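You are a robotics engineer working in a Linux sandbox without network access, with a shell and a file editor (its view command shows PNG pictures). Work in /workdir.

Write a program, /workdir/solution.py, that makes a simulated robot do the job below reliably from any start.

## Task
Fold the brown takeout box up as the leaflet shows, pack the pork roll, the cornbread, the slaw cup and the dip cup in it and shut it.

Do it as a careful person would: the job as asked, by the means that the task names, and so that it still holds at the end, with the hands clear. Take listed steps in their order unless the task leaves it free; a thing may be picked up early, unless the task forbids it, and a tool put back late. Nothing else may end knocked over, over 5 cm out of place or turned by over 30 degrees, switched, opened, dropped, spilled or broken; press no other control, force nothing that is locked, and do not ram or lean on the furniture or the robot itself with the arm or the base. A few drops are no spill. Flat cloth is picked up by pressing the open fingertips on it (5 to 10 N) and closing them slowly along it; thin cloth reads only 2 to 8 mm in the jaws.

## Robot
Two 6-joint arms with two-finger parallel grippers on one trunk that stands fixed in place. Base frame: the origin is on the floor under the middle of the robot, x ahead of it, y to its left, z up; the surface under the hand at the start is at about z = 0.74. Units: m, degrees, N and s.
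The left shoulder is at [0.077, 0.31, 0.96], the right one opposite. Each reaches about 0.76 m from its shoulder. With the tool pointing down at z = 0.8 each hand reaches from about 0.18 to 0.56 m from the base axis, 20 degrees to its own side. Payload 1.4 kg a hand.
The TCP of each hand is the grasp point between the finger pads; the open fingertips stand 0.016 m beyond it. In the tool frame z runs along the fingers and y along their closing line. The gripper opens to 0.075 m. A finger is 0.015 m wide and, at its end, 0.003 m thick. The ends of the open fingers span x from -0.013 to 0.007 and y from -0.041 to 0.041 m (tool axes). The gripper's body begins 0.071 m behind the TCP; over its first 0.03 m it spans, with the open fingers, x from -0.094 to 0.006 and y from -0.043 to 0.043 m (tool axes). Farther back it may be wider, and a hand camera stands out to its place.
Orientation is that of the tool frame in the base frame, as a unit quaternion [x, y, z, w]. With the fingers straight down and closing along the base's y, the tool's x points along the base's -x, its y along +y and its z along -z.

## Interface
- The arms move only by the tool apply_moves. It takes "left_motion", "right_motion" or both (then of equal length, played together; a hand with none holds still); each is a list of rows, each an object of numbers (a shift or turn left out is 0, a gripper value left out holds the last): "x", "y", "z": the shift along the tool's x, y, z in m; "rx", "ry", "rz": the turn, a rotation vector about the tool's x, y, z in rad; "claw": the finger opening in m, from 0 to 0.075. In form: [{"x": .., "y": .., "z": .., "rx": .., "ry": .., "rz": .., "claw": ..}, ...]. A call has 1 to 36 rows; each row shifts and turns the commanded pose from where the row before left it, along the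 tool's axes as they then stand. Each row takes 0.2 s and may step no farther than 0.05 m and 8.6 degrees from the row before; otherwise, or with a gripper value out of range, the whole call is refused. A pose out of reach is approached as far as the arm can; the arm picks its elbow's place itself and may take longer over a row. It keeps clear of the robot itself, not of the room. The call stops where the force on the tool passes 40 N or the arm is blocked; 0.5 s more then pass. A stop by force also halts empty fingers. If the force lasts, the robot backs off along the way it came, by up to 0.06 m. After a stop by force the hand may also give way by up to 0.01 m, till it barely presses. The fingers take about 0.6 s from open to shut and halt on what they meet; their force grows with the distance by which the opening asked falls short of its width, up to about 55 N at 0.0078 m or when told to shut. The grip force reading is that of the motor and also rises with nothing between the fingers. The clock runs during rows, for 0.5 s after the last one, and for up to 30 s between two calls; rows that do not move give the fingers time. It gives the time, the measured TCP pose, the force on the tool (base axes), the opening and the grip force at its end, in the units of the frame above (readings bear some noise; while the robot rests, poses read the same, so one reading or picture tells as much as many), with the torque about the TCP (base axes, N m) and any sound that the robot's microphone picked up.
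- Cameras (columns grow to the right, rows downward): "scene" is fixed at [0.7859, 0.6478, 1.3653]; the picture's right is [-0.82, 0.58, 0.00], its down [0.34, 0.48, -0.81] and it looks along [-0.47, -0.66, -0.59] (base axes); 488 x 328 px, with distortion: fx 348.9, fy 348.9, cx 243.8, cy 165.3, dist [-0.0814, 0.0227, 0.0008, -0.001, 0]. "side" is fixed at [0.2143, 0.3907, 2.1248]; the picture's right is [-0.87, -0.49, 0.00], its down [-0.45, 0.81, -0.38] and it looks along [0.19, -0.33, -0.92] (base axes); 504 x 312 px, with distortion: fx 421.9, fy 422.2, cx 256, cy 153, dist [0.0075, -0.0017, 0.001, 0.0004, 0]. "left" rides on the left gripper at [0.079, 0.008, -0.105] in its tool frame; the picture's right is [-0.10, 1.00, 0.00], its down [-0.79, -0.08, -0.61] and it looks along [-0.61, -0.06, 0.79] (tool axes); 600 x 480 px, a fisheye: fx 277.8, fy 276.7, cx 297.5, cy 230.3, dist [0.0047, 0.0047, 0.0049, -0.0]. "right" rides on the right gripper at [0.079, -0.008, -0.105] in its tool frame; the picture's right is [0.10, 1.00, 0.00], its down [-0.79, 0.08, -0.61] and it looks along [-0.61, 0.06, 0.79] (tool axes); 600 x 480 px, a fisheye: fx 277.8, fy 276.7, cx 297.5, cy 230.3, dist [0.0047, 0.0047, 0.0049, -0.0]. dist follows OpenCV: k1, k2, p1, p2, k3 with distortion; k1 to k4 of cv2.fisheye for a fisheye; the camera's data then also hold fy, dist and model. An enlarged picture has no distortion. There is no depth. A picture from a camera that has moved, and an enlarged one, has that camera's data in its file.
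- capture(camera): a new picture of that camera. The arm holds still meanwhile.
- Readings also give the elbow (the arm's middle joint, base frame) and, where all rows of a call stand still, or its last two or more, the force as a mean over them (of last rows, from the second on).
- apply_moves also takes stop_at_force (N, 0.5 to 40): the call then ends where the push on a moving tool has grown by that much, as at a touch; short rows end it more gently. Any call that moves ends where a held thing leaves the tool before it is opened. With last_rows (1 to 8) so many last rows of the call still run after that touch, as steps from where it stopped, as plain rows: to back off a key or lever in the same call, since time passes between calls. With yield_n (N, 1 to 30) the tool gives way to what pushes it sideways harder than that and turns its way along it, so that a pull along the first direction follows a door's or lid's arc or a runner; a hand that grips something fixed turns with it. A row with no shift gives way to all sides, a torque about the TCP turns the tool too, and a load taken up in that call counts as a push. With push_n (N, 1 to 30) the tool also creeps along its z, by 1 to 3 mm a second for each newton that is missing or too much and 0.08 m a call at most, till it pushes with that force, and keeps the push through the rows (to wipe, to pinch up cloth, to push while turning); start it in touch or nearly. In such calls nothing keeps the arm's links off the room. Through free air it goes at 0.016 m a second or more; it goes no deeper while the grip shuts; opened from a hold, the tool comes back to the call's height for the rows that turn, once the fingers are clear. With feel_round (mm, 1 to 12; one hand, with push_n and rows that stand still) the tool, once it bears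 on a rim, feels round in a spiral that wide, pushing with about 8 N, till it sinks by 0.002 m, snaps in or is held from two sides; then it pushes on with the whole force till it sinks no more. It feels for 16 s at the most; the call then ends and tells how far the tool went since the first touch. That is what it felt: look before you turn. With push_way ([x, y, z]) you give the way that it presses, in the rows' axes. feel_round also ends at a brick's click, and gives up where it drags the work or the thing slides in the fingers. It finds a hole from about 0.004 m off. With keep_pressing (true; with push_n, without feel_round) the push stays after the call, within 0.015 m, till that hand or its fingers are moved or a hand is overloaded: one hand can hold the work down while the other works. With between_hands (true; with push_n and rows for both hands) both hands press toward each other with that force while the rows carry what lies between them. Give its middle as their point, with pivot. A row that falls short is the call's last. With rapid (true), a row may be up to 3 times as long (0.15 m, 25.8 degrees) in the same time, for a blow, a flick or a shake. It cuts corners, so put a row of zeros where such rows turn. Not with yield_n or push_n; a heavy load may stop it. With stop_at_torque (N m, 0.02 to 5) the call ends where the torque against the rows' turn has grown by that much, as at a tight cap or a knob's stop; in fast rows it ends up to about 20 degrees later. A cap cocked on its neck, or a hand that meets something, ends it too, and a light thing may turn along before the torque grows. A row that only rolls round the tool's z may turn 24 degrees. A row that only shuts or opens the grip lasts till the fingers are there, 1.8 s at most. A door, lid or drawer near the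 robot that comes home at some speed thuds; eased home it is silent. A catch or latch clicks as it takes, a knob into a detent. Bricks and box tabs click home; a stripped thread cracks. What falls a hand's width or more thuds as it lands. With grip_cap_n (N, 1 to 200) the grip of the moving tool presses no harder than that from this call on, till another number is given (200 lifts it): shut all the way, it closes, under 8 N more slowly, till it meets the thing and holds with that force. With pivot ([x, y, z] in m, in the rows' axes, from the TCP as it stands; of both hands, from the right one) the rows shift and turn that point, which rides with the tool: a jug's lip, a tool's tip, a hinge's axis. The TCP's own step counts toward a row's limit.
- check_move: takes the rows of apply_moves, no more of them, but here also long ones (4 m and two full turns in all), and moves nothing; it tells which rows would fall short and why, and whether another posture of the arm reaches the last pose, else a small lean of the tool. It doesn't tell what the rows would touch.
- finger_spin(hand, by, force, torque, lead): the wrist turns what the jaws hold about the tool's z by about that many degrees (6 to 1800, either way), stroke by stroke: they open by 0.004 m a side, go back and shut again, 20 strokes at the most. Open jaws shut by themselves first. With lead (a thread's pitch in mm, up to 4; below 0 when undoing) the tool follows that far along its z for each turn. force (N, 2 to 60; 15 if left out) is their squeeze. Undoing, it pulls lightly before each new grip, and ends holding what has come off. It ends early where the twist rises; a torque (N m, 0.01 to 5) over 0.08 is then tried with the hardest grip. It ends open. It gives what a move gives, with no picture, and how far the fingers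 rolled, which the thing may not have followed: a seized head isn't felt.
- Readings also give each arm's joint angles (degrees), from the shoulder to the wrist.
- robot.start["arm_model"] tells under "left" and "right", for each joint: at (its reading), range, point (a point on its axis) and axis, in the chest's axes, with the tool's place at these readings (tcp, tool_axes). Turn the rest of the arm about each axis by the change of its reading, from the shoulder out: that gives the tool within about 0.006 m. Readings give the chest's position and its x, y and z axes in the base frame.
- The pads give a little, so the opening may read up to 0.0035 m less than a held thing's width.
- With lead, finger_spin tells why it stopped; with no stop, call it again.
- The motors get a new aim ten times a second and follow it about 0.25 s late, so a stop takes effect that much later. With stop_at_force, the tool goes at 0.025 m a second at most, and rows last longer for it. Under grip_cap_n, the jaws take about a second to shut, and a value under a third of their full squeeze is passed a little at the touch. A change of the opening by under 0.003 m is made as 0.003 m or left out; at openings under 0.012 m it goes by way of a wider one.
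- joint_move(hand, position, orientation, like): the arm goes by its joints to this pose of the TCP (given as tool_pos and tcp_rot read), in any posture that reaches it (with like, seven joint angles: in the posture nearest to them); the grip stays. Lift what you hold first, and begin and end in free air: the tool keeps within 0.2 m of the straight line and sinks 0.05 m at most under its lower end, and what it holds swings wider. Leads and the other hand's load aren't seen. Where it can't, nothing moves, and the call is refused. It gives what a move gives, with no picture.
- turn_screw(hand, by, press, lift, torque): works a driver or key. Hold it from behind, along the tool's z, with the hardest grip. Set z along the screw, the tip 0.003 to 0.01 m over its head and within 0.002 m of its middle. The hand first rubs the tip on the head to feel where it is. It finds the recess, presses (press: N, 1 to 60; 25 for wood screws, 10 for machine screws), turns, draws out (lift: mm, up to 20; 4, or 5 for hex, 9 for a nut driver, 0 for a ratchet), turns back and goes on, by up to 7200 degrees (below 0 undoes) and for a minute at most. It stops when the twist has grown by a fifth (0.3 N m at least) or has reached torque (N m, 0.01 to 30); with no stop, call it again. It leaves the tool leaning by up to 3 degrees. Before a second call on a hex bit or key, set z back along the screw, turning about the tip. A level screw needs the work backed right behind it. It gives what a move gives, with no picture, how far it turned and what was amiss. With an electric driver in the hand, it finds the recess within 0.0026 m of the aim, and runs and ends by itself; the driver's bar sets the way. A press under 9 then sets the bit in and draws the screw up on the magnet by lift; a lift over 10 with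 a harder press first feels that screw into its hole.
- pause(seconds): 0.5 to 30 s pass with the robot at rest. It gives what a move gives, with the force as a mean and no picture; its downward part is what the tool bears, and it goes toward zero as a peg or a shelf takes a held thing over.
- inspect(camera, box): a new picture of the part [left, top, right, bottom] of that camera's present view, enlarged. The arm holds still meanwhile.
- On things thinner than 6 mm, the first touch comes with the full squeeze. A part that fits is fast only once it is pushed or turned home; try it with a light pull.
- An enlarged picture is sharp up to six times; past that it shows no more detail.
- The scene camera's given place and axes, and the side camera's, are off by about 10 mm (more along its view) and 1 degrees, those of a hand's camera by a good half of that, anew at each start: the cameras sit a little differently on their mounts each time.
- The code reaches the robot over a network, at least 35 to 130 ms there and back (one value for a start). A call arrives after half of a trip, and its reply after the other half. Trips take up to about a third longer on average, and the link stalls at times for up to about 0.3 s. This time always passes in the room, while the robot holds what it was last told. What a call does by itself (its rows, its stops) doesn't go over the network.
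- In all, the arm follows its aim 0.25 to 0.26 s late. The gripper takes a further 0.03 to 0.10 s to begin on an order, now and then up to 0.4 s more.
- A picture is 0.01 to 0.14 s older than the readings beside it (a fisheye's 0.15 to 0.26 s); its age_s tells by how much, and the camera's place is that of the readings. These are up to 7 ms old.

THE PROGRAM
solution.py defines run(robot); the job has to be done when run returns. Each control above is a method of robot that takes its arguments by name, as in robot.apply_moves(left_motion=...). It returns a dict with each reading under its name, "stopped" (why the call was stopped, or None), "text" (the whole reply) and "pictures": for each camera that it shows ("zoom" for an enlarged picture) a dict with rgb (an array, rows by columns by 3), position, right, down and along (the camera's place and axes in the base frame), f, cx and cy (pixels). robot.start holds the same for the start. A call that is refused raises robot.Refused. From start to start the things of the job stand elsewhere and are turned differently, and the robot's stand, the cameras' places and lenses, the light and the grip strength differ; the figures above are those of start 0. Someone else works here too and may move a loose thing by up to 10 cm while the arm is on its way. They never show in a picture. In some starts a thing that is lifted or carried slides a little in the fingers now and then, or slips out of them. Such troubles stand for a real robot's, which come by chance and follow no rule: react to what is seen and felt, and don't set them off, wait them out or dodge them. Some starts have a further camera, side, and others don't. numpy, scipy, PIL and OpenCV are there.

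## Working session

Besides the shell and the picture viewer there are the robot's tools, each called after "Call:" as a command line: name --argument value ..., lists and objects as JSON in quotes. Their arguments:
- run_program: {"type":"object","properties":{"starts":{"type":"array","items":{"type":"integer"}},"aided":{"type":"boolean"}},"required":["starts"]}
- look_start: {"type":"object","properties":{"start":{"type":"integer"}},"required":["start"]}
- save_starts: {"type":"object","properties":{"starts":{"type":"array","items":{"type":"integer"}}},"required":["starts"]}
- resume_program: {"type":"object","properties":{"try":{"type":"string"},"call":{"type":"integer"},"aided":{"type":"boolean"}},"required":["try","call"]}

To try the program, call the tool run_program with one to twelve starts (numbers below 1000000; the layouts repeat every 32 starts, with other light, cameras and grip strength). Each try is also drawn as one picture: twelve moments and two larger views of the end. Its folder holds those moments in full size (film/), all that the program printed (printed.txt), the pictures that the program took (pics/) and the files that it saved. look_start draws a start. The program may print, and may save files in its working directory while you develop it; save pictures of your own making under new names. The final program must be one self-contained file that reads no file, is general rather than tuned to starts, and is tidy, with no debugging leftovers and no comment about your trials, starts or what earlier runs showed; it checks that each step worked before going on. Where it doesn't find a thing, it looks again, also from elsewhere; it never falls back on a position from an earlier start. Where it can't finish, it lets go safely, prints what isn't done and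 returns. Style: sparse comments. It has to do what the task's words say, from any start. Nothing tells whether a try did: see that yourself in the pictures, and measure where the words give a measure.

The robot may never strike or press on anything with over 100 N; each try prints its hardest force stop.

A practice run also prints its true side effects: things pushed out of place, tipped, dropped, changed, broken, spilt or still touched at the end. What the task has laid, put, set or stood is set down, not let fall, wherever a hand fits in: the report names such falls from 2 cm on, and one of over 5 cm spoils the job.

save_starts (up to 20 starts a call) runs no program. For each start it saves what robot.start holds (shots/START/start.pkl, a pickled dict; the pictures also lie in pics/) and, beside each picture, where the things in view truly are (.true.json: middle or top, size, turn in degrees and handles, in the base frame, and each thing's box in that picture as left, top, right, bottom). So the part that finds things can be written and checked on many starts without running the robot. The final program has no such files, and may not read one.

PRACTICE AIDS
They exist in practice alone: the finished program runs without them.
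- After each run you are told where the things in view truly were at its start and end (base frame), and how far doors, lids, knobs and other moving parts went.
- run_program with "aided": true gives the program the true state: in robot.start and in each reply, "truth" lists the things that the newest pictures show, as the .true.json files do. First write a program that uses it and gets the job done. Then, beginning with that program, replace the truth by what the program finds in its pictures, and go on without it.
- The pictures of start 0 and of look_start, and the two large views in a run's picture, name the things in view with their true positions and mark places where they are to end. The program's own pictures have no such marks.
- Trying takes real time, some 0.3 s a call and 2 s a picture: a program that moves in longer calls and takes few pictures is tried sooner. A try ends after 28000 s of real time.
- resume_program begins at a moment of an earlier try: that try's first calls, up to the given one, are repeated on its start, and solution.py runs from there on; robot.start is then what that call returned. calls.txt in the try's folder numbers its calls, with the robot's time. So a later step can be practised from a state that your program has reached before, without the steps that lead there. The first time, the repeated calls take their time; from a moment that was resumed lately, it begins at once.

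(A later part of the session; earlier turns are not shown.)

Call:
run_program --starts '[200,201,202,203,204,205,206,207,208,209]'

```text
start 200: the program ran to its end; ended at 1785 s after 1229 calls; force stops 4, the hardest at 40 N; side effects: none; picture: runs/101_start200/film.png
truly, at the start (base frame, m): brown takeout box middle [0.379, -0.104, 0.741], turned 140.0 degrees; pork roll middle [0.554, 0.2, 0.759], turned 70.0 degrees; brown takeout box inside top [0.378, -0.105, 0.743], turned 140.0 degrees; cornbread middle [0.616, 0.076, 0.757], turned 133.0 degrees; slaw cup middle [0.704, 0.115, 0.76], turned 89.0 degrees; dip cup middle [0.702, -0.055, 0.756], turned 85.0 degrees; brown takeout box back wall middle [0.304, -0.195, 0.741], turned to -0.0 degrees (shut 90.0, open 0.0); brown takeout box right back ear middle [0.205, -0.113, 0.741], turned to 0.0 degrees (shut 90.0, open 0.0); brown takeout box right side middle [0.28, -0.022, 0.741], turned to 0.0 degrees (shut 90.0, open 0.0); brown takeout box lid middle [0.232, -0.282, 0.741], turned to 0.0 degrees (shut 90.0, open 0.0); brown takeout box left back ear middle [0.403, -0.276, 0.741], turned to 0.0 degrees (shut 90.0, open 0.0); brown takeout box left side middle [0.478, -0.186, 0.741], turned to 0.0 degrees (shut 90.0, open 0.0); brown takeout box right front ear middle [0.355, 0.068, 0.741], turned to -0.0 degrees (shut 90.0, open 0.0); brown takeout box right lid wing middle [0.139, -0.21, 0.741], turned to 0.0 degrees (shut 90.0, open 0.0); brown takeout box front wall middle [0.454, -0.013, 0.741], turned to -0.0 degrees (shut 90.0, open 0.0); brown takeout box wall top middle [0.473, 0.01, 0.741], turned to -0.0 degrees (shut 90.0, open 0.0)
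truly, at the end (base frame, m): brown takeout box middle [0.478, 0.095, 0.741], turned 154.0 degrees; pork roll middle [0.454, 0.039, 0.762], turned 154.0 degrees; brown takeout box inside top [0.478, 0.093, 0.743], turned 154.0 degrees; cornbread middle [0.541, 0.084, 0.76], turned 153.0 degrees; slaw cup middle [0.435, 0.14, 0.763], turned 56.0 degrees; brown takeout box right side middle [0.387, 0.14, 0.768], turned to 89.7 degrees (shut 90.0, open 0.0); brown takeout box right front ear middle [0.453, 0.206, 0.768], turned to 89.6 degrees (shut 90.0, open 0.0); brown takeout box right lid wing middle [0.39, 0.134, 0.77], turned to 92.6 degrees (shut 90.0, open 0.0); brown takeout box back wall middle [0.437, 0.012, 0.768], turned to 87.8 degrees (shut 90.0, open 0.0); brown takeout box wall top middle [0.518, 0.174, 0.795], turned to 81.5 degrees (shut 90.0, open 0.0); brown takeout box left back ear middle [0.504, -0.016, 0.768], turned to 89.7 degrees (shut 90.0, open 0.0); brown takeout box inner wall middle [0.516, 0.171, 0.769], turned to 97.6 degrees (shut 90.0, open 0.0); brown takeout box front wall middle [0.519, 0.177, 0.768], turned to 89.5 degrees (shut 90.0, open 0.0); brown takeout box lid flap middle [0.514, 0.167, 0.766], turned to 85.4 degrees (shut 90.0, open 0.0); brown takeout box lid middle [0.475, 0.088, 0.791], turned to 94.4 degrees (shut 90.0, open 0.0); brown takeout box left front ear middle [0.582, 0.142, 0.768], turned to 89.6 degrees (shut 90.0, open 0.0)
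truly, parts that move: brown takeout box back wall turns from 90 (shut) to 0 (open) degrees: -0 at the start, -1.1 to 90.5 on the way, 87.8 at the end; brown takeout box right back ear turns from 90 (shut) to 0 (open) degrees: 0 at the start, -59.9 to 148.9 on the way, 89.7 at the end; brown takeout box right side turns from 90 (shut) to 0 (open) degrees: 0 at the start, 0 to 155.9 on the way, 89.7 at the end; brown takeout box lid turns from 90 (shut) to 0 (open) degrees: 0 at the start, -2.3 to 94.4 on the way, 94.4 at the end; brown takeout box left back ear turns from 90 (shut) to 0 (open) degrees: 0 at the start, -59.4 to 159.1 on the way, 89.7 at the end; brown takeout box left side turns from 90 (shut) to 0 (open) degrees: 0 at the start, 0 to 155.8 on the way, 89.7 at the end; brown takeout box right front ear turns from 90 (shut) to 0 (open) degrees: -0 at the start, -60 to 162.3 on the way, 89.6 at the end; brown takeout box right lid wing turns from 90 (shut) to 0 (open) degrees: 0 at the start, 0 to 164.5 on the way, 92.6 at the end
Trouble at the step "near back ear": the left arm was held up (stopped in row 2 (left hand): the force on the tool passed its limit at 40 N (the readings are from after the stop); the commanded pose is now the measured one)
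Trouble at the step "top": the left arm was held up (stopped in row 2 (left hand): the force on the tool passed its limit at 40 N (the readings are from after the stop); the commanded pose is now the measured one)
Trouble at the step "top": the left arm was held up (stopped in row 9 (left hand): the force on the tool passed its limit at 40 N (the readings are from after the stop); the commanded pose is now the measured one)

start 201: the program ran to its end; ended at 1750 s after 1213 calls; force stops 0; side effects: none; picture: runs/101_start201/film.png
truly, at the start (base frame, m): brown takeout box middle [0.449, 0.086, 0.741], turned -177.0 degrees; pork roll middle [0.355, 0.489, 0.759], turned -103.0 degrees; brown takeout box inside top [0.449, 0.084, 0.743], turned -177.0 degrees; cornbread middle [0.329, 0.351, 0.757], turned -164.0 degrees; slaw cup middle [0.586, 0.472, 0.76], turned -68.0 degrees; dip cup middle [0.426, 0.362, 0.756], turned 15.0 degrees; brown takeout box right back ear middle [0.328, -0.039, 0.741], turned to 0.0 degrees (shut 90.0, open 0.0); brown takeout box right side middle [0.321, 0.079, 0.741], turned to 0.0 degrees (shut 90.0, open 0.0); brown takeout box right lid wing middle [0.344, -0.155, 0.741], turned to 0.0 degrees (shut 90.0, open 0.0); brown takeout box back wall middle [0.455, -0.032, 0.741], turned to -0.0 degrees (shut 90.0, open 0.0); brown takeout box right front ear middle [0.315, 0.196, 0.741], turned to -0.0 degrees (shut 90.0, open 0.0); brown takeout box lid middle [0.461, -0.145, 0.741], turned to 0.0 degrees (shut 90.0, open 0.0); brown takeout box inner wall middle [0.44, 0.263, 0.741], turned to -0.0 degrees (shut 90.0, open 0.0); brown takeout box front wall middle [0.443, 0.204, 0.741], turned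 to -0.0 degrees (shut 90.0, open 0.0); brown takeout box wall top middle [0.441, 0.234, 0.741], turned to -0.0 degrees (shut 90.0, open 0.0); brown takeout box left back ear middle [0.583, -0.025, 0.741], turned to 0.0 degrees (shut 90.0, open 0.0)
truly, at the end (base frame, m): brown takeout box middle [0.39, 0.074, 0.741], turned 165.0 degrees; pork roll middle [0.373, 0.018, 0.762], turned 165.0 degrees; brown takeout box inside top [0.389, 0.072, 0.743], turned 165.0 degrees; cornbread middle [0.34, 0.111, 0.76], turned 164.0 degrees; slaw cup middle [0.448, 0.075, 0.763], turned -133.0 degrees; dip cup middle [0.399, 0.09, 0.759], turned -41.0 degrees; brown takeout box back wall middle [0.365, -0.016, 0.768], turned to 87.8 degrees (shut 90.0, open 0.0); brown takeout box right back ear middle [0.297, 0.007, 0.768], turned to 89.6 degrees (shut 90.0, open 0.0); brown takeout box left back ear middle [0.436, -0.03, 0.768], turned to 89.6 degrees (shut 90.0, open 0.0); brown takeout box wall top middle [0.413, 0.159, 0.795], turned to 79.9 degrees (shut 90.0, open 0.0); brown takeout box right front ear middle [0.343, 0.178, 0.768], turned to 89.6 degrees (shut 90.0, open 0.0); brown takeout box lid middle [0.388, 0.067, 0.791], turned to 94.4 degrees (shut 90.0, open 0.0); brown takeout box front wall middle [0.414, 0.162, 0.768], turned to 89.6 degrees (shut 90.0, open 0.0); brown takeout box inner wall middle [0.412, 0.156, 0.77], turned to 99.2 degrees (shut 90.0, open 0.0); brown takeout box lid flap middle [0.411, 0.151, 0.766], turned to 85.4 degrees (shut 90.0, open 0.0); brown takeout box left lid wing middle [0.48, 0.045, 0.77], turned to 95.1 degrees (shut 90.0, open 0.0)
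truly, parts that move: brown takeout box right back ear turns from 90 (shut) to 0 (open) degrees: 0 at the start, -69.2 to 160.1 on the way, 89.6 at the end; brown takeout box right side turns from 90 (shut) to 0 (open) degrees: 0 at the start, 0 to 158.9 on the way, 89.7 at the end; brown takeout box right lid wing turns from 90 (shut) to 0 (open) degrees: 0 at the start, 0 to 162.2 on the way, 92.1 at the end; brown takeout box back wall turns from 90 (shut) to 0 (open) degrees: -0 at the start, -0.6 to 90.5 on the way, 87.8 at the end; brown takeout box right front ear turns from 90 (shut) to 0 (open) degrees: -0 at the start, -69.2 to 156.8 on the way, 89.6 at the end; brown takeout box lid turns from 90 (shut) to 0 (open) degrees: 0 at the start, -1.2 to 94.4 on the way, 94.4 at the end; brown takeout box inner wall turns from 90 (shut) to 0 (open) degrees: -0 at the start, -0.1 to 110.7 on the way, 99.2 at the end; brown takeout box front wall turns from 90 (shut) to 0 (open) degrees: -0 at the start, -0.3 to 90.7 on the way, 89.6 at the end

start 202: the program ran to its end; ended at 1700 s after 1181 calls; force stops 0; side effects: none; picture: runs/101_start202/film.png
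truly, at the start (base frame, m): brown takeout box middle [0.312, -0.218, 0.741], turned 149.0 degrees; pork roll middle [0.624, 0.074, 0.759], turned -140.0 degrees; brown takeout box inside top [0.311, -0.22, 0.743], turned 149.0 degrees; cornbread middle [0.643, -0.043, 0.757], turned -152.0 degrees; slaw cup middle [0.523, -0.024, 0.76], turned 13.0 degrees; dip cup middle [0.43, 0.037, 0.756], turned -69.0 degrees; brown takeout box front wall middle [0.372, -0.117, 0.741], turned to -0.0 degrees (shut 90.0, open 0.0); brown takeout box left side middle [0.422, -0.284, 0.741], turned to 0.0 degrees (shut 90.0, open 0.0); brown takeout box wall top middle [0.387, -0.091, 0.741], turned to -0.0 degrees (shut 90.0, open 0.0); brown takeout box back wall middle [0.251, -0.32, 0.741], turned to -0.0 degrees (shut 90.0, open 0.0); brown takeout box right side middle [0.201, -0.153, 0.741], turned to 0.0 degrees (shut 90.0, open 0.0); brown takeout box left front ear middle [0.482, -0.183, 0.741], turned to -0.0 degrees (shut 90.0, open 0.0); brown takeout box inner wall middle [0.402, -0.066, 0.741], turned to -0.0 degrees (shut 90.0, open 0.0); brown takeout box left back ear middle [0.362, -0.385, 0.741], turned to 0.0 degrees (shut 90.0, open 0.0); brown takeout box right front ear middle [0.262, -0.052, 0.741], turned to -0.0 degrees (shut 90.0, open 0.0); brown takeout box right back ear middle [0.142, -0.254, 0.741], turned to 0.0 degrees (shut 90.0, open 0.0)
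truly, at the end (base frame, m): brown takeout box middle [0.442, -0.045, 0.741], turned 155.0 degrees; pork roll middle [0.417, -0.096, 0.762], turned 155.0 degrees; brown takeout box inside top [0.441, -0.046, 0.743], turned 155.0 degrees; cornbread middle [0.399, 0.001, 0.76], turned -115.0 degrees; slaw cup middle [0.505, -0.049, 0.763], turned 36.0 degrees; dip cup middle [0.451, -0.021, 0.759], turned -42.0 degrees; brown takeout box back wall middle [0.403, -0.129, 0.768], turned to 87.7 degrees (shut 90.0, open 0.0); brown takeout box right back ear middle [0.339, -0.095, 0.768], turned to 89.5 degrees (shut 90.0, open 0.0); brown takeout box left back ear middle [0.47, -0.155, 0.768], turned to 89.5 degrees (shut 90.0, open 0.0); brown takeout box right front ear middle [0.413, 0.066, 0.768], turned to 89.6 degrees (shut 90.0, open 0.0); brown takeout box right side middle [0.349, -0.002, 0.768], turned to 89.7 degrees (shut 90.0, open 0.0); brown takeout box right lid wing middle [0.353, -0.009, 0.77], turned to 92.9 degrees (shut 90.0, open 0.0); brown takeout box wall top middle [0.479, 0.036, 0.795], turned to 81.0 degrees (shut 90.0, open 0.0); brown takeout box inner wall middle [0.477, 0.032, 0.769], turned to 98.1 degrees (shut 90.0, open 0.0); brown takeout box front wall middle [0.48, 0.039, 0.768], turned to 89.5 degrees (shut 90.0, open 0.0); brown takeout box lid flap middle [0.475, 0.028, 0.766], turned to 85.4 degrees (shut 90.0, open 0.0)
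truly, parts that move: brown takeout box front wall turns from 90 (shut) to 0 (open) degrees: -0 at the start, -0.8 to 90.6 on the way, 89.5 at the end; brown takeout box left side turns from 90 (shut) to 0 (open) degrees: 0 at the start, 0 to 152 on the way, 89.7 at the end; brown takeout box wall top turns from 90 (shut) to 0 (open) degrees: -0 at the start, -0 to 98 on the way, 81 at the end; brown takeout box back wall turns from 90 (shut) to 0 (open) degrees: -0 at the start, -0.6 to 90.5 on the way, 87.7 at the end; brown takeout box right side turns from 90 (shut) to 0 (open) degrees: 0 at the start, 0 to 158.7 on the way, 89.7 at the end; brown takeout box left front ear turns from 90 (shut) to 0 (open) degrees: -0 at the start, -46.4 to 157.3 on the way, 89.6 at the end; brown takeout box inner wall turns from 90 (shut) to 0 (open) degrees: -0 at the start, -0.3 to 109.6 on the way, 98.1 at the end; brown takeout box left back ear turns from 90 (shut) to 0 (open) degrees: 0 at the start, -46.3 to 153.5 on the way, 89.5 at the end
There is no room for the near back ear yet; it is turned in once the front stands.

start 203: the program ran to its end; ended at 113 s after 88 calls; force stops 0; side effects: none; picture: runs/101_start203/film.png
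truly, at the start (base frame, m): brown takeout box middle [0.361, -0.073, 0.741], turned 149.0 degrees; pork roll middle [0.545, 0.143, 0.759], turned 61.0 degrees; brown takeout box inside top [0.36, -0.074, 0.743], turned 149.0 degrees; cornbread middle [0.679, 0.088, 0.757], turned -158.0 degrees; slaw cup middle [0.654, 0.297, 0.76], turned -58.0 degrees; dip cup middle [0.584, 0.016, 0.756], turned 61.0 degrees; brown takeout box right front ear middle [0.312, 0.094, 0.741], turned to -0.0 degrees (shut 90.0, open 0.0); brown takeout box right back ear middle [0.191, -0.108, 0.741], turned to 0.0 degrees (shut 90.0, open 0.0); brown takeout box right side middle [0.251, -0.007, 0.741], turned to 0.0 degrees (shut 90.0, open 0.0); brown takeout box back wall middle [0.301, -0.175, 0.741], turned to -0.0 degrees (shut 90.0, open 0.0); brown takeout box right lid wing middle [0.14, -0.214, 0.741], turned to 0.0 degrees (shut 90.0, open 0.0); brown takeout box inner wall middle [0.452, 0.079, 0.741], turned to -0.0 degrees (shut 90.0, open 0.0); brown takeout box wall top middle [0.437, 0.054, 0.741], turned to -0.0 degrees (shut 90.0, open 0.0); brown takeout box lid middle [0.243, -0.272, 0.741], turned to 0.0 degrees (shut 90.0, open 0.0); brown takeout box front wall middle [0.422, 0.029, 0.741], turned to -0.0 degrees (shut 90.0, open 0.0); brown takeout box left back ear middle [0.411, -0.24, 0.741], turned to 0.0 degrees (shut 90.0, open 0.0)
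truly, at the end (base frame, m): brown takeout box middle [0.361, -0.073, 0.741], turned 149.0 degrees; pork roll middle [0.545, 0.143, 0.759], turned 61.0 degrees; brown takeout box inside top [0.36, -0.074, 0.743], turned 149.0 degrees; cornbread middle [0.679, 0.088, 0.757], turned -158.0 degrees; slaw cup middle [0.654, 0.297, 0.76], turned -58.0 degrees; dip cup middle [0.584, 0.016, 0.756], turned 61.0 degrees; brown takeout box front wall middle [0.422, 0.029, 0.741], turned to -0.0 degrees (shut 90.0, open 0.0); brown takeout box wall top middle [0.437, 0.054, 0.741], turned to -0.0 degrees (shut 90.0, open 0.0); brown takeout box inner wall middle [0.452, 0.079, 0.741], turned to -0.0 degrees (shut 90.0, open 0.0); brown takeout box right front ear middle [0.312, 0.094, 0.741], turned to -0.0 degrees (shut 90.0, open 0.0); brown takeout box left front ear middle [0.531, -0.038, 0.741], turned to -0.0 degrees (shut 90.0, open 0.0); brown takeout box right side middle [0.251, -0.007, 0.741], turned to 0.0 degrees (shut 90.0, open 0.0); brown takeout box left side middle [0.471, -0.139, 0.741], turned to 0.0 degrees (shut 90.0, open 0.0); brown takeout box back wall middle [0.301, -0.175, 0.741], turned to -0.0 degrees (shut 90.0, open 0.0); brown takeout box right back ear middle [0.191, -0.108, 0.741], turned to 0.0 degrees (shut 90.0, open 0.0); brown takeout box left back ear middle [0.411, -0.24, 0.741], turned to 0.0 degrees (shut 90.0, open 0.0)
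truly, parts that move: brown takeout box right front ear turns from 90 (shut) to 0 (open) degrees: -0 at the start, -0 to -0 on the way, -0 at the end; brown takeout box right back ear turns from 90 (shut) to 0 (open) degrees: 0 at the start, 0 to 0 on the way, 0 at the end; brown takeout box right side turns from 90 (shut) to 0 (open) degrees: 0 at the start, 0 to 0 on the way, 0 at the end; brown takeout box back wall turns from 90 (shut) to 0 (open) degrees: -0 at the start, -0 to -0 on the way, -0 at the end; brown takeout box right lid wing turns from 90 (shut) to 0 (open) degrees: 0 at the start, 0 to 0 on the way, 0 at the end; brown takeout box inner wall turns from 90 (shut) to 0 (open) degrees: -0 at the start, -0 to -0 on the way, -0 at the end; brown takeout box wall top turns from 90 (shut) to 0 (open) degrees: -0 at the start, -0 to -0 on the way, -0 at the end; brown takeout box lid turns from 90 (shut) to 0 (open) degrees: 0 at the start, 0 to 0 on the way, 0 at the end
Stopped: the cornbread is not to be seen. Not done: near, far, far front ear, near front ear, far back ear, near back ear, inner, top, pack, far wing, near wing, flap, back, shut.

start 204: the program ran to its end; ended at 1922 s after 1366 calls; force stops 0; side effects: none; picture: runs/101_start204/film.png
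truly, at the start (base frame, m): brown takeout box middle [0.282, -0.106, 0.741], turned 141.0 degrees; pork roll middle [0.557, 0.206, 0.759], turned 175.0 degrees; brown takeout box inside top [0.281, -0.108, 0.743], turned 141.0 degrees; cornbread middle [0.578, 0.048, 0.757], turned 26.0 degrees; slaw cup middle [0.7, 0.055, 0.76], turned -96.0 degrees; dip cup middle [0.404, 0.147, 0.756], turned -171.0 degrees; brown takeout box inner wall middle [0.395, 0.031, 0.741], turned to -0.0 degrees (shut 90.0, open 0.0); brown takeout box right front ear middle [0.258, 0.066, 0.741], turned to -0.0 degrees (shut 90.0, open 0.0); brown takeout box wall top middle [0.376, 0.008, 0.741], turned to -0.0 degrees (shut 90.0, open 0.0); brown takeout box front wall middle [0.357, -0.015, 0.741], turned to -0.0 degrees (shut 90.0, open 0.0); brown takeout box back wall middle [0.207, -0.198, 0.741], turned to -0.0 degrees (shut 90.0, open 0.0); brown takeout box right side middle [0.183, -0.025, 0.741], turned to 0.0 degrees (shut 90.0, open 0.0); brown takeout box right back ear middle [0.109, -0.116, 0.741], turned to 0.0 degrees (shut 90.0, open 0.0); brown takeout box left side middle [0.381, -0.187, 0.741], turned to 0.0 degrees (shut 90.0, open 0.0); brown takeout box left back ear middle [0.307, -0.278, 0.741], turned to 0.0 degrees (shut 90.0, open 0.0); brown takeout box left front ear middle [0.456, -0.096, 0.741], turned to -0.0 degrees (shut 90.0, open 0.0)
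truly, at the end (base frame, m): brown takeout box middle [0.492, 0.116, 0.741], turned 129.0 degrees; pork roll middle [0.448, 0.072, 0.762], turned 130.0 degrees; brown takeout box inside top [0.491, 0.115, 0.743], turned 129.0 degrees; cornbread middle [0.465, 0.173, 0.76], turned -52.0 degrees; slaw cup middle [0.538, 0.082, 0.763], turned -118.0 degrees; dip cup middle [0.499, 0.128, 0.759], turned 154.0 degrees; brown takeout box right lid wing middle [0.361, 0.132, 0.868], turned to 92.5 degrees (shut 90.0, open 0.0); brown takeout box right side middle [0.427, 0.194, 0.768], turned to 89.9 degrees (shut 90.0, open 0.0); brown takeout box lid flap middle [0.416, 0.054, 0.975], turned to -6.9 degrees (shut 90.0, open 0.0); brown takeout box lid middle [0.405, 0.045, 0.868], turned to 48.5 degrees (shut 90.0, open 0.0); brown takeout box left lid wing middle [0.483, -0.017, 0.868], turned to 90.7 degrees (shut 90.0, open 0.0); brown takeout box right back ear middle [0.377, 0.115, 0.768], turned to 87.1 degrees (shut 90.0, open 0.0); brown takeout box right front ear middle [0.514, 0.228, 0.768], turned to 89.6 degrees (shut 90.0, open 0.0); brown takeout box left back ear middle [0.469, 0.003, 0.768], turned to 87.5 degrees (shut 90.0, open 0.0); brown takeout box wall top middle [0.56, 0.172, 0.795], turned to 79.3 degrees (shut 90.0, open 0.0); brown takeout box back wall middle [0.408, 0.047, 0.762], turned to 50.5 degrees (shut 90.0, open 0.0)
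truly, parts that move: brown takeout box inner wall turns from 90 (shut) to 0 (open) degrees: -0 at the start, -0.1 to 109.8 on the way, 99.8 at the end; brown takeout box right front ear turns from 90 (shut) to 0 (open) degrees: -0 at the start, -67.6 to 163.9 on the way, 89.6 at the end; brown takeout box wall top turns from 90 (shut) to 0 (open) degrees: -0 at the start, -0.1 to 98.1 on the way, 79.3 at the end; brown takeout box front wall turns from 90 (shut) to 0 (open) degrees: -0 at the start, -9.8 to 90.9 on the way, 89.6 at the end; brown takeout box back wall turns from 90 (shut) to 0 (open) degrees: -0 at the start, -0.7 to 90.5 on the way, 50.5 at the end; brown takeout box right side turns from 90 (shut) to 0 (open) degrees: 0 at the start, 0 to 158.3 on the way, 89.9 at the end; brown takeout box right back ear turns from 90 (shut) to 0 (open) degrees: 0 at the start, -67.8 to 150 on the way, 87.1 at the end; brown takeout box left side turns from 90 (shut) to 0 (open) degrees: 0 at the start, 0 to 152 on the way, 89.2 at the end
Trouble at the step "shut": the box has moved
Trouble at the step "shut": the box has moved
Trouble at the step "shut": the box has moved
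Trouble at the step "shut": the box has moved
Trouble at the step "shut": the box has moved
Stopped: the step "shut" does not succeed. Not done: shut.

start 205: the program ran to its end; ended at 2082 s after 1666 calls; force stops 0; side effects: none; picture: runs/101_start205/film.png
truly, at the start (base frame, m): brown takeout box middle [0.377, -0.191, 0.741], turned 163.0 degrees; pork roll middle [0.382, 0.208, 0.759], turned -75.0 degrees; brown takeout box inside top [0.376, -0.193, 0.743], turned 163.0 degrees; cornbread middle [0.304, 0.086, 0.757], turned -40.0 degrees; slaw cup middle [0.593, 0.108, 0.76], turned -60.0 degrees; dip cup middle [0.645, 0.248, 0.756], turned 37.0 degrees; brown takeout box right side middle [0.254, -0.153, 0.741], turned to 0.0 degrees (shut 90.0, open 0.0); brown takeout box front wall middle [0.412, -0.078, 0.741], turned to -0.0 degrees (shut 90.0, open 0.0); brown takeout box back wall middle [0.342, -0.304, 0.741], turned to -0.0 degrees (shut 90.0, open 0.0); brown takeout box wall top middle [0.421, -0.05, 0.741], turned to -0.0 degrees (shut 90.0, open 0.0); brown takeout box right front ear middle [0.289, -0.041, 0.741], turned to -0.0 degrees (shut 90.0, open 0.0); brown takeout box left side middle [0.499, -0.229, 0.741], turned to 0.0 degrees (shut 90.0, open 0.0); brown takeout box right back ear middle [0.22, -0.266, 0.741], turned to 0.0 degrees (shut 90.0, open 0.0); brown takeout box inner wall middle [0.429, -0.022, 0.741], turned to -0.0 degrees (shut 90.0, open 0.0); brown takeout box left front ear middle [0.534, -0.117, 0.741], turned to -0.0 degrees (shut 90.0, open 0.0); brown takeout box left back ear middle [0.464, -0.342, 0.741], turned to 0.0 degrees (shut 90.0, open 0.0)
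truly, at the end (base frame, m): brown takeout box middle [0.394, 0.027, 0.741], turned 164.0 degrees; pork roll middle [0.376, -0.023, 0.762], turned -18.0 degrees; brown takeout box inside top [0.393, 0.025, 0.743], turned 164.0 degrees; cornbread middle [0.34, 0.069, 0.76], turned -106.0 degrees; slaw cup middle [0.459, 0.034, 0.763], turned -80.0 degrees; dip cup middle [0.645, 0.248, 0.756], turned 37.0 degrees; brown takeout box wall top middle [0.419, 0.112, 0.795], turned to 82.5 degrees (shut 90.0, open 0.0); brown takeout box left side middle [0.491, -0.002, 0.768], turned to 89.9 degrees (shut 90.0, open 0.0); brown takeout box left front ear middle [0.488, 0.091, 0.768], turned to 89.6 degrees (shut 90.0, open 0.0); brown takeout box inner wall middle [0.417, 0.108, 0.769], turned to 96.7 degrees (shut 90.0, open 0.0); brown takeout box front wall middle [0.419, 0.115, 0.768], turned to 89.5 degrees (shut 90.0, open 0.0); brown takeout box left back ear middle [0.438, -0.079, 0.768], turned to 87.9 degrees (shut 90.0, open 0.0); brown takeout box right front ear middle [0.349, 0.132, 0.768], turned to 89.6 degrees (shut 90.0, open 0.0); brown takeout box right side middle [0.296, 0.055, 0.768], turned to 89.7 degrees (shut 90.0, open 0.0); brown takeout box right back ear middle [0.299, -0.037, 0.768], turned to 90.9 degrees (shut 90.0, open 0.0); brown takeout box back wall middle [0.36, -0.087, 0.741], turned to 0.0 degrees (shut 90.0, open 0.0)
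truly, parts that move: brown takeout box right side turns from 90 (shut) to 0 (open) degrees: 0 at the start, 0 to 153.8 on the way, 89.7 at the end; brown takeout box front wall turns from 90 (shut) to 0 (open) degrees: -0 at the start, -0.5 to 90.6 on the way, 89.5 at the end; brown takeout box back wall turns from 90 (shut) to 0 (open) degrees: -0 at the start, -0.6 to 0.4 on the way, 0 at the end; brown takeout box wall top turns from 90 (shut) to 0 (open) degrees: -0 at the start, -0 to 98.1 on the way, 82.5 at the end; brown takeout box right front ear turns from 90 (shut) to 0 (open) degrees: -0 at the start, -53.5 to 156.9 on the way, 89.6 at the end; brown takeout box left side turns from 90 (shut) to 0 (open) degrees: 0 at the start, 0 to 159.7 on the way, 89.9 at the end; brown takeout box right back ear turns from 90 (shut) to 0 (open) degrees: 0 at the start, -53.5 to 163.1 on the way, 90.9 at the end; brown takeout box inner wall turns from 90 (shut) to 0 (open) degrees: -0 at the start, -0.2 to 109.5 on the way, 96.7 at the end
Trouble at the step "pack": the slaw cup is not to be seen in the box
Trouble at the step "pack": the slaw cup is not to be seen in the box
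Trouble at the step "pack": the slaw cup is not to be seen in the box
Trouble at the step "pack": the slaw cup is not to be seen in the box
Trouble at the step "pack": the slaw cup is not to be seen in the box
Trouble at the step "pack": the slaw cup is not to be seen in the box
Trouble at the step "pack": the slaw cup is not to be seen in the box
Trouble at the step "pack": the slaw cup is not to be seen in the box
Trouble at the step "pack": the slaw cup is not to be seen in the box
Trouble at the step "pack": the slaw cup is not to be seen in the box
Trouble at the step "pack": the slaw cup is not to be seen in the box
Trouble at the step "pack": the slaw cup is not to be seen in the box
Trouble at the step "pack": the slaw cup is not to be seen in the box
Trouble at the step "pack": the slaw cup is not to be seen in the box
Trouble at the step "pack": the slaw cup is not to be seen in the box
Trouble at the step "pack": the slaw cup is not to be seen in the box
Stopped: the step "pack" does not succeed. Not done: pack, far wing, near wing, flap, back, shut.

start 206: the program ran to its end; ended at 1745 s after 1204 calls; force stops 0; side effects: none; picture: runs/101_start206/film.png
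truly, at the start (base frame, m): brown takeout box middle [0.322, -0.121, 0.741], turned 150.0 degrees; pork roll middle [0.506, 0.18, 0.759], turned 174.0 degrees; brown takeout box inside top [0.321, -0.123, 0.743], turned 150.0 degrees; cornbread middle [0.655, 0.159, 0.757], turned -180.0 degrees; slaw cup middle [0.649, -0.002, 0.76], turned -102.0 degrees; dip cup middle [0.394, 0.135, 0.756], turned -49.0 degrees; brown takeout box back wall middle [0.263, -0.224, 0.741], turned to -0.0 degrees (shut 90.0, open 0.0); brown takeout box right side middle [0.211, -0.057, 0.741], turned to 0.0 degrees (shut 90.0, open 0.0); brown takeout box front wall middle [0.381, -0.019, 0.741], turned to -0.0 degrees (shut 90.0, open 0.0); brown takeout box left side middle [0.433, -0.186, 0.741], turned to 0.0 degrees (shut 90.0, open 0.0); brown takeout box right back ear middle [0.152, -0.159, 0.741], turned to 0.0 degrees (shut 90.0, open 0.0); brown takeout box wall top middle [0.396, 0.007, 0.741], turned to -0.0 degrees (shut 90.0, open 0.0); brown takeout box right front ear middle [0.27, 0.044, 0.741], turned to -0.0 degrees (shut 90.0, open 0.0); brown takeout box left back ear middle [0.374, -0.287, 0.741], turned to 0.0 degrees (shut 90.0, open 0.0); brown takeout box inner wall middle [0.411, 0.032, 0.741], turned to -0.0 degrees (shut 90.0, open 0.0); brown takeout box left front ear middle [0.492, -0.084, 0.741], turned to -0.0 degrees (shut 90.0, open 0.0)
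truly, at the end (base frame, m): brown takeout box middle [0.427, 0.05, 0.741], turned 167.0 degrees; pork roll middle [0.415, -0.01, 0.762], turned 168.0 degrees; brown takeout box inside top [0.426, 0.048, 0.743], turned 167.0 degrees; cornbread middle [0.489, 0.055, 0.76], turned 168.0 degrees; slaw cup middle [0.379, 0.079, 0.763], turned -80.0 degrees; dip cup middle [0.433, 0.064, 0.759], turned -32.0 degrees; brown takeout box right front ear middle [0.375, 0.152, 0.768], turned to 89.6 degrees (shut 90.0, open 0.0); brown takeout box wall top middle [0.446, 0.136, 0.795], turned to 81.3 degrees (shut 90.0, open 0.0); brown takeout box front wall middle [0.447, 0.139, 0.768], turned to 89.5 degrees (shut 90.0, open 0.0); brown takeout box inner wall middle [0.445, 0.132, 0.769], turned to 97.9 degrees (shut 90.0, open 0.0); brown takeout box back wall middle [0.407, -0.041, 0.768], turned to 87.7 degrees (shut 90.0, open 0.0); brown takeout box right back ear middle [0.337, -0.021, 0.768], turned to 89.5 degrees (shut 90.0, open 0.0); brown takeout box lid flap middle [0.444, 0.128, 0.766], turned to 85.4 degrees (shut 90.0, open 0.0); brown takeout box right side middle [0.327, 0.072, 0.768], turned to 89.6 degrees (shut 90.0, open 0.0); brown takeout box right lid wing middle [0.332, 0.066, 0.77], turned to 92.0 degrees (shut 90.0, open 0.0); brown takeout box left back ear middle [0.478, -0.053, 0.768], turned to 89.5 degrees (shut 90.0, open 0.0)
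truly, parts that move: brown takeout box back wall turns from 90 (shut) to 0 (open) degrees: -0 at the start, -0.6 to 90.5 on the way, 87.7 at the end; brown takeout box right side turns from 90 (shut) to 0 (open) degrees: 0 at the start, 0 to 158.9 on the way, 89.6 at the end; brown takeout box front wall turns from 90 (shut) to 0 (open) degrees: -0 at the start, -9.8 to 91 on the way, 89.5 at the end; brown takeout box left side turns from 90 (shut) to 0 (open) degrees: 0 at the start, 0 to 158.9 on the way, 89.9 at the end; brown takeout box right back ear turns from 90 (shut) to 0 (open) degrees: 0 at the start, -70.6 to 151 on the way, 89.5 at the end; brown takeout box wall top turns from 90 (shut) to 0 (open) degrees: -0 at the start, -0 to 97.7 on the way, 81.3 at the end; brown takeout box right front ear turns from 90 (shut) to 0 (open) degrees: -0 at the start, -70.6 to 165.4 on the way, 89.6 at the end; brown takeout box left back ear turns from 90 (shut) to 0 (open) degrees: 0 at the start, -69 to 154.8 on the way, 89.5 at the end

start 207: the program ran to its end; ended at 1625 s after 1109 calls; force stops 0; side effects: none; picture: runs/101_start207/film.png
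truly, at the start (base frame, m): brown takeout box middle [0.315, -0.218, 0.741], turned 129.0 degrees; pork roll middle [0.583, 0.151, 0.759], turned 54.0 degrees; brown takeout box inside top [0.313, -0.219, 0.743], turned 129.0 degrees; cornbread middle [0.45, 0.067, 0.757], turned 61.0 degrees; slaw cup middle [0.541, -0.02, 0.76], turned 138.0 degrees; dip cup middle [0.675, -0.034, 0.756], turned 120.0 degrees; brown takeout box front wall middle [0.407, -0.144, 0.741], turned to -0.0 degrees (shut 90.0, open 0.0); brown takeout box wall top middle [0.431, -0.126, 0.741], turned to -0.0 degrees (shut 90.0, open 0.0); brown takeout box left side middle [0.394, -0.318, 0.741], turned to 0.0 degrees (shut 90.0, open 0.0); brown takeout box right side middle [0.235, -0.118, 0.741], turned to 0.0 degrees (shut 90.0, open 0.0); brown takeout box back wall middle [0.222, -0.292, 0.741], turned to -0.0 degrees (shut 90.0, open 0.0); brown takeout box inner wall middle [0.454, -0.108, 0.741], turned to -0.0 degrees (shut 90.0, open 0.0); brown takeout box left front ear middle [0.486, -0.245, 0.741], turned to -0.0 degrees (shut 90.0, open 0.0); brown takeout box right front ear middle [0.327, -0.045, 0.741], turned to -0.0 degrees (shut 90.0, open 0.0); brown takeout box left back ear middle [0.302, -0.391, 0.741], turned to 0.0 degrees (shut 90.0, open 0.0); brown takeout box right back ear middle [0.143, -0.191, 0.741], turned to 0.0 degrees (shut 90.0, open 0.0)
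truly, at the end (base frame, m): brown takeout box middle [0.493, 0.065, 0.741], turned 159.0 degrees; slaw cup middle [0.45, 0.104, 0.763], turned 162.0 degrees; dip cup middle [0.5, 0.088, 0.759], turned 103.0 degrees; brown takeout box right front ear middle [0.457, 0.173, 0.768], turned to 89.6 degrees (shut 90.0, open 0.0); brown takeout box right side middle [0.398, 0.101, 0.768], turned to 89.7 degrees (shut 90.0, open 0.0); brown takeout box right lid wing middle [0.401, 0.095, 0.77], turned to 93.0 degrees (shut 90.0, open 0.0); brown takeout box back wall middle [0.46, -0.022, 0.768], turned to 87.7 degrees (shut 90.0, open 0.0); brown takeout box left back ear middle [0.529, -0.044, 0.768], turned to 89.5 degrees (shut 90.0, open 0.0); brown takeout box right back ear middle [0.393, 0.008, 0.768], turned to 89.5 degrees (shut 90.0, open 0.0); brown takeout box wall top middle [0.524, 0.147, 0.795], turned to 80.4 degrees (shut 90.0, open 0.0); brown takeout box front wall middle [0.525, 0.151, 0.768], turned to 89.5 degrees (shut 90.0, open 0.0); brown takeout box inner wall middle [0.523, 0.144, 0.77], turned to 98.7 degrees (shut 90.0, open 0.0); brown takeout box lid flap middle [0.521, 0.14, 0.766], turned to 85.4 degrees (shut 90.0, open 0.0); leaflet middle [0.517, -0.425, 0.873], turned -134.0 degrees; brown takeout box lid middle [0.49, 0.058, 0.791], turned to 94.4 degrees (shut 90.0, open 0.0); brown takeout box left lid wing middle [0.581, 0.026, 0.77], turned to 91.1 degrees (shut 90.0, open 0.0)
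truly, parts that move: brown takeout box front wall turns from 90 (shut) to 0 (open) degrees: -0 at the start, -1 to 90.5 on the way, 89.5 at the end; brown takeout box wall top turns from 90 (shut) to 0 (open) degrees: -0 at the start, -0 to 97.8 on the way, 80.4 at the end; brown takeout box left side turns from 90 (shut) to 0 (open) degrees: 0 at the start, 0 to 158.9 on the way, 89.7 at the end; brown takeout box right side turns from 90 (shut) to 0 (open) degrees: 0 at the start, 0 to 156 on the way, 89.7 at the end; brown takeout box back wall turns from 90 (shut) to 0 (open) degrees: -0 at the start, -0.4 to 90.5 on the way, 87.7 at the end; brown takeout box inner wall turns from 90 (shut) to 0 (open) degrees: -0 at the start, -0.3 to 109.4 on the way, 98.7 at the end; brown takeout box left front ear turns from 90 (shut) to 0 (open) degrees: -0 at the start, -70.2 to 154.5 on the way, 89.6 at the end; brown takeout box right front ear turns from 90 (shut) to 0 (open) degrees: -0 at the start, -60.8 to 157.4 on the way, 89.6 at the end

start 208: the program ran to its end; ended at 1141 s after 878 calls; force stops 1, the hardest at 40 N; side effects: none; picture: runs/101_start208/film.png
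truly, at the start (base frame, m): brown takeout box middle [0.454, 0.038, 0.741], turned 131.0 degrees; pork roll middle [0.736, 0.022, 0.759], turned 160.0 degrees; brown takeout box inside top [0.453, 0.037, 0.743], turned 131.0 degrees; cornbread middle [0.736, 0.209, 0.757], turned 130.0 degrees; slaw cup middle [0.679, 0.36, 0.76], turned -25.0 degrees; dip cup middle [0.606, 0.253, 0.756], turned -51.0 degrees; brown takeout box right side middle [0.37, 0.135, 0.741], turned to 0.0 degrees (shut 90.0, open 0.0); brown takeout box right back ear middle [0.281, 0.058, 0.741], turned to 0.0 degrees (shut 90.0, open 0.0); brown takeout box left lid wing middle [0.352, -0.204, 0.741], turned to 0.0 degrees (shut 90.0, open 0.0); brown takeout box right front ear middle [0.46, 0.211, 0.741], turned to -0.0 degrees (shut 90.0, open 0.0); brown takeout box right lid wing middle [0.199, -0.026, 0.741], turned to 0.0 degrees (shut 90.0, open 0.0); brown takeout box back wall middle [0.364, -0.039, 0.741], turned to -0.0 degrees (shut 90.0, open 0.0); brown takeout box lid flap middle [0.196, -0.183, 0.741], turned to 0.0 degrees (shut 90.0, open 0.0); leaflet middle [0.593, -0.278, 0.873], turned -131.0 degrees; brown takeout box front wall middle [0.544, 0.115, 0.741], turned to -0.0 degrees (shut 90.0, open 0.0); brown takeout box lid middle [0.278, -0.113, 0.741], turned to 0.0 degrees (shut 90.0, open 0.0)
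truly, at the end (base frame, m): brown takeout box middle [0.438, 0.086, 0.741], turned 135.0 degrees; pork roll middle [0.401, 0.044, 0.762], turned 135.0 degrees; brown takeout box inside top [0.437, 0.084, 0.743], turned 135.0 degrees; cornbread middle [0.752, 0.205, 0.757], turned 115.0 degrees; slaw cup middle [0.679, 0.36, 0.76], turned -25.0 degrees; dip cup middle [0.581, 0.253, 0.756], turned -64.0 degrees; brown takeout box left lid wing middle [0.356, -0.164, 0.742], turned to 0.2 degrees (shut 90.0, open 0.0); brown takeout box lid middle [0.275, -0.078, 0.741], turned to 0.0 degrees (shut 90.0, open 0.0); brown takeout box lid flap middle [0.199, -0.155, 0.742], turned to 0.0 degrees (shut 90.0, open 0.0); brown takeout box right front ear middle [0.449, 0.199, 0.769], turned to 89.6 degrees (shut 90.0, open 0.0); brown takeout box right side middle [0.366, 0.158, 0.768], turned to 88.9 degrees (shut 90.0, open 0.0); brown takeout box wall top middle [0.501, 0.148, 0.795], turned to 81.4 degrees (shut 90.0, open 0.0); brown takeout box left back ear middle [0.426, -0.029, 0.768], turned to 86.6 degrees (shut 90.0, open 0.0); brown takeout box inner wall middle [0.498, 0.146, 0.769], turned to 97.7 degrees (shut 90.0, open 0.0); brown takeout box front wall middle [0.503, 0.151, 0.768], turned to 89.5 degrees (shut 90.0, open 0.0); brown takeout box back wall middle [0.355, 0.002, 0.741], turned to -0.0 degrees (shut 90.0, open 0.0)
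truly, parts that move: brown takeout box right side turns from 90 (shut) to 0 (open) degrees: 0 at the start, 0 to 159.9 on the way, 88.9 at the end; brown takeout box right back ear turns from 90 (shut) to 0 (open) degrees: 0 at the start, -73.9 to 157.1 on the way, 86.8 at the end; brown takeout box left lid wing turns from 90 (shut) to 0 (open) degrees: 0 at the start, 0 to 0.3 on the way, 0.2 at the end; brown takeout box right front ear turns from 90 (shut) to 0 (open) degrees: -0 at the start, -74 to 159.7 on the way, 89.6 at the end; brown takeout box right lid wing turns from 90 (shut) to 0 (open) degrees: 0 at the start, 0 to 0.1 on the way, 0.1 at the end; brown takeout box back wall turns from 90 (shut) to 0 (open) degrees: -0 at the start, -0.5 to 0.4 on the way, -0 at the end; brown takeout box lid flap turns from 90 (shut) to 0 (open) degrees: 0 at the start, 0 to 0 on the way, 0 at the end; brown takeout box front wall turns from 90 (shut) to 0 (open) degrees: -0 at the start, -0.8 to 90.7 on the way, 89.5 at the end
Trouble at the step "inner": the left arm was held up (stopped in row 2 (left hand): the force on the tool passed its limit at 40 N (the readings are from after the stop); the commanded pose is now the measured one)
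Trouble at the step "pack": the left arm was held up (stopped in row 18 (left hand): the held thing left the tool; the commanded pose is now the measured one)
Trouble at the step "pack": the pork roll is not firmly in the hand
Trouble at the step "pack": the hands can't get at the cornbread
Trouble at the step "pack": the cornbread is not firmly in the hand
Trouble at the step "pack": the hands can't get at the cornbread
Trouble at the step "pack": the hands can't get at the cornbread
Trouble at the step "pack": the hands can't get at the cornbread
Trouble at the step "pack": the hands can't get at the cornbread
Stopped: the step "pack" does not succeed. Not done: pack, far wing, near wing, flap, back, shut.

start 209: the program ran to its end; ended at 2276 s after 1564 calls; force stops 1, the hardest at 40 N; side effects: to bread broken; picture: runs/101_start209/film.png
truly, at the start (base frame, m): brown takeout box middle [0.412, -0.213, 0.741], turned 175.0 degrees; pork roll middle [0.495, 0.037, 0.759], turned -2.0 degrees; brown takeout box inside top [0.412, -0.215, 0.743], turned 175.0 degrees; cornbread middle [0.349, 0.072, 0.757], turned 54.0 degrees; slaw cup middle [0.577, 0.185, 0.76], turned -172.0 degrees; dip cup middle [0.459, 0.211, 0.756], turned 15.0 degrees; brown takeout box right front ear middle [0.294, -0.086, 0.741], turned to -0.0 degrees (shut 90.0, open 0.0); brown takeout box right side middle [0.285, -0.203, 0.741], turned to 0.0 degrees (shut 90.0, open 0.0); brown takeout box front wall middle [0.422, -0.095, 0.741], turned to -0.0 degrees (shut 90.0, open 0.0); brown takeout box wall top middle [0.424, -0.066, 0.741], turned to -0.0 degrees (shut 90.0, open 0.0); brown takeout box inner wall middle [0.426, -0.036, 0.741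], turned to -0.0 degrees (shut 90.0, open 0.0); brown takeout box right back ear middle [0.275, -0.32, 0.741], turned to 0.0 degrees (shut 90.0, open 0.0); brown takeout box back wall middle [0.403, -0.331, 0.741], turned to -0.0 degrees (shut 90.0, open 0.0); brown takeout box left front ear middle [0.549, -0.106, 0.741], turned to -0.0 degrees (shut 90.0, open 0.0); brown takeout box left side middle [0.54, -0.223, 0.741], turned to 0.0 degrees (shut 90.0, open 0.0); brown takeout box left back ear middle [0.531, -0.341, 0.741], turned to 0.0 degrees (shut 90.0, open 0.0)
truly, at the end (base frame, m): brown takeout box middle [0.407, 0.065, 0.741], turned 179.0 degrees; pork roll middle [0.407, 0.004, 0.762], turned -1.0 degrees; brown takeout box inside top [0.407, 0.064, 0.743], turned 179.0 degrees; cornbread middle [0.363, 0.058, 0.757], turned 89.0 degrees; slaw cup middle [0.465, 0.078, 0.763], turned 171.0 degrees; dip cup middle [0.414, 0.08, 0.759], turned -12.0 degrees; brown takeout box back wall middle [0.405, -0.027, 0.768], turned to 87.8 degrees (shut 90.0, open 0.0); brown takeout box wall top middle [0.408, 0.154, 0.795], turned to 82.2 degrees (shut 90.0, open 0.0); brown takeout box right front ear middle [0.336, 0.155, 0.768], turned to 89.6 degrees (shut 90.0, open 0.0); brown takeout box right back ear middle [0.333, -0.022, 0.768], turned to 89.5 degrees (shut 90.0, open 0.0); brown takeout box left back ear middle [0.478, -0.024, 0.768], turned to 89.6 degrees (shut 90.0, open 0.0); brown takeout box front wall middle [0.408, 0.157, 0.768], turned to 89.5 degrees (shut 90.0, open 0.0); brown takeout box inner wall middle [0.408, 0.15, 0.769], turned to 97.1 degrees (shut 90.0, open 0.0); brown takeout box lid flap middle [0.408, 0.146, 0.766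], turned to 85.2 degrees (shut 90.0, open 0.0); brown takeout box lid middle [0.407, 0.058, 0.791], turned to 94.4 degrees (shut 90.0, open 0.0); brown takeout box left front ear middle [0.481, 0.152, 0.768], turned to 89.6 degrees (shut 90.0, open 0.0)
truly, parts that move: brown takeout box right front ear turns from 90 (shut) to 0 (open) degrees: -0 at the start, -50.3 to 156.8 on the way, 89.6 at the end; brown takeout box right side turns from 90 (shut) to 0 (open) degrees: 0 at the start, 0 to 152.7 on the way, 89.7 at the end; brown takeout box front wall turns from 90 (shut) to 0 (open) degrees: -0 at the start, -0.9 to 90.8 on the way, 89.5 at the end; brown takeout box wall top turns from 90 (shut) to 0 (open) degrees: -0 at the start, -0.1 to 98.5 on the way, 82.2 at the end; brown takeout box inner wall turns from 90 (shut) to 0 (open) degrees: -0 at the start, -0.5 to 109.6 on the way, 97.1 at the end; brown takeout box right back ear turns from 90 (shut) to 0 (open) degrees: 0 at the start, -50.3 to 156.9 on the way, 89.5 at the end; brown takeout box back wall turns from 90 (shut) to 0 (open) degrees: -0 at the start, -0.4 to 90.5 on the way, 87.8 at the end; brown takeout box left front ear turns from 90 (shut) to 0 (open) degrees: -0 at the start, -30.5 to 156.6 on the way, 89.6 at the end
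Trouble at the step "back": something is in the way of the left hand
Trouble at the step "back": something is in the way of the left hand
Trouble at the step "shut": the left arm was held up (out of reach)
```

```bash
cd /workdir; sed -n '/^def find_food/,/^def /p' src/c_see.py | head -70; grep -n "^TINTS\|^CHANNELS\|'light'" -B8 -A6 src/c_see.py | head -50; sed -n '/^class Food/,/def slabs/p' src/b_model.py; ls runs/101_start203/pics | sort -n | grep png | tail -22 | tr '\n' ' '; ls runs/101_start205/pics | sort -n | grep png | tail -16 | tr '\n' ' '
```

```text
def find_food(name, shots, near, spread, screens, floor=TABLE):
    """The food, if it is seen within the spread round that place."""
    kind = Food(name, 0, 0, 0)
    steps = np.arange(-spread - 0.05, spread + 0.05, 0.004)
    P = np.float32(np.stack(np.meshgrid(near[0] + steps, near[1] + steps, floor + kind.size[2] - 0.003), -1)[:, :, 0])
    values = np.float32([shot.read(kind.tint, P) for shot in shots])
    tint = np.nansum(values, 0) / np.float32(np.isfinite(values).sum(0) + 0.5)
    spots = cv2.GaussianBlur(tint, (0, 0), 1.7 if kind.long else 3) - cv2.GaussianBlur(tint, (0, 0), 8)
    spots *= np.abs(P - near)[..., :2].max(-1) < spread
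    peaks = np.nonzero((spots >= cv2.dilate(spots, np.ones((11, 11)))) & (spots > max(0.08, 0.5 * spots.max())))
    turn, best = 0 if kind.round else kind.turns()[1] / 2, (0.45, None)
    for place in [near, *P[peaks][np.argsort(-spots[peaks])[:4]]]:
        food = Food(name, *place[:2], 0, floor)
        locate(food, shots, (0.012, 0.012, turn), (0.008,), 500, screens)
        fit, seen = locate(food, shots, (0.006, 0.006, turn / 3), (0.007, 0.005), 300, screens)
        food.fit = fit, seen  #D
        if fit > best[0] and seen > 25:
            best = fit, food
    if best[1]:
        locate(best[1], shots, (0.003, 0.003, turn / 10), (0.003, 0.002, 0.0015), 300, screens)
    return best[1]


def find_table(shots, box):
101-            self.maps[tint] = np.float32(np.where(veil, np.nan, TINTS[tint](*cv2.split(self.rgb))))
102-        return sample(self.maps[tint], self.uv(P))
103-
104-
105-def card(r, g, b):
106-    return ramp((r - b) / (r + g + b + 30), 0.04, 0.09)
107-
108-
109:TINTS = {
110-    'card': card,
111-    'warmth': lambda r, g, b: (r - b) / 40,
112-    'paper': lambda r, g, b: ramp(b / np.percentile(g[::8, ::8], 25).clip(45, 95), 1.15, 1.7) * (1 - card(r, g, b)),
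113:    'light': lambda r, g, b: np.log(r + g + b + 30),
114-    'red': lambda r, g, b: ramp((r - 2 * g + b) / (r + g + b + 30), 0.025, 0.065),
115-    'yellow': lambda r, g, b: ramp((g - b) / (r + g + b + 30), 0.1, 0.135) * (r > g),
116-    'label': lambda r, g, b: ramp((2 * g - r - b) / (r + g + b + 30), 0.03, 0.055) * (r > g - 20),
117-    'green': lambda r, g, b: np.maximum(ramp(np.minimum(g - b, 3 * (g - r)) / (r + g + b + 30), 0.02, 0.07), 0.6 * ramp(np.minimum(g, g + b - r + 40), 225, 240)),
118-}
119-SHARP = {'card': 'warmth'}
--
198-
199-
200-def outline_share(box, shots):
201-    """The share of the box's visible and lit outline at which the pictures show an edge, and how many points that is of."""
202-    found = seen = 0
203-    for shot in shots:
204-        P, N, _ = box.contour(shot.eye)
205-        offset, pixel = find_edges(shot, 'card', P, N, 0.005)
206:        shown = (shot.read('light', P - N * 0.006) > np.log(130)) & np.isfinite(shot.read('card', P + N * 0.006))
207-        found, seen = found + (shown & (np.abs(offset) < np.maximum(0.002, pixel))).sum(), seen + shown.sum()
208-    return found / max(seen, 1), seen
209-
210-
211-def evidence(box, name, picked, shots):
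212-    """How well the picked edges, which that hinge carries, show in the pictures."""
213-    total, (O, M) = 0.0, box.hinge(name)
214-    for shot in shots:
215-        P, N, hidden, backed = box.edges(shot.eye, picked)
216-        inside, outside = (shot.read('card', P + N * gap) for gap in (-0.002, 0.002))
217:        light = shot.read('light', P[:, None] + N[:, None] * np.arange(-0.002, 0.0021, 0.001)[:, None])
218-        step = ramp(np.abs(light[:, 2:] - light[:, :-2]).max(1), 0.04, 0.2)
219-        value = np.where(backed, inside - 1 + (0.7 * step - 0.3) * ~CREASED[picked], inside - outside - 0.5)
220-        total += np.nansum(value * ~hidden * ramp(norm(np.cross(P - O, M[:, 1])), 0.005, 0.035))
221-    return total
222-
223-
--
310-def find_table(shots, box):
311-    """The table's edges are the straight steps from dark to light round the blank."""
312-    def steps(azimuths, reach):
class Food(Placed):
    KINDS = {'pork roll': ('label', 0.125, 0.052, 0.038), 'cornbread': ('yellow', 0.052, 0.052, 0.034),
             'slaw cup': ('green', 0.056, 0.056, 0.04), 'dip cup': ('red', 0.05, 0.05, 0.032)}

    def __init__(self, name, x, y, yaw, floor=TABLE):
        self.name, self.floor, self.tint, self.size = name, floor, self.KINDS[name][0], vec(*self.KINDS[name][1:])
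        self.round, self.long = 'cup' in name, name == 'pork roll'
        self.wide, self.loose = min(WIDE, self.size[1] + 0.022), self.size[1] + 0.009
        super().__init__(x, y, yaw)

    def slabs(self):
065_zoom.png 066_zoom.png 067_scene.png 068_side.png 069_left.png 070_right.png 075_zoom.png 076_zoom.png 077_right.png 078_left.png 083_zoom.png 084_zoom.png 085_right.png 086_left.png 091_zoom.png 092_zoom.png 093_right.png 094_left.png 099_zoom.png 100_zoom.png 101_right.png 102_left.png 1674_zoom.png 1675_left.png 1680_zoom.png 1681_zoom.png 1682_right.png 1683_left.png 1684_zoom.png 1685_zoom.png 1686_right.png 1687_left.png 1693_left.png 1711_left.png 1721_left.png 1727_zoom.png 1728_zoom.png 1729_left.png 
```

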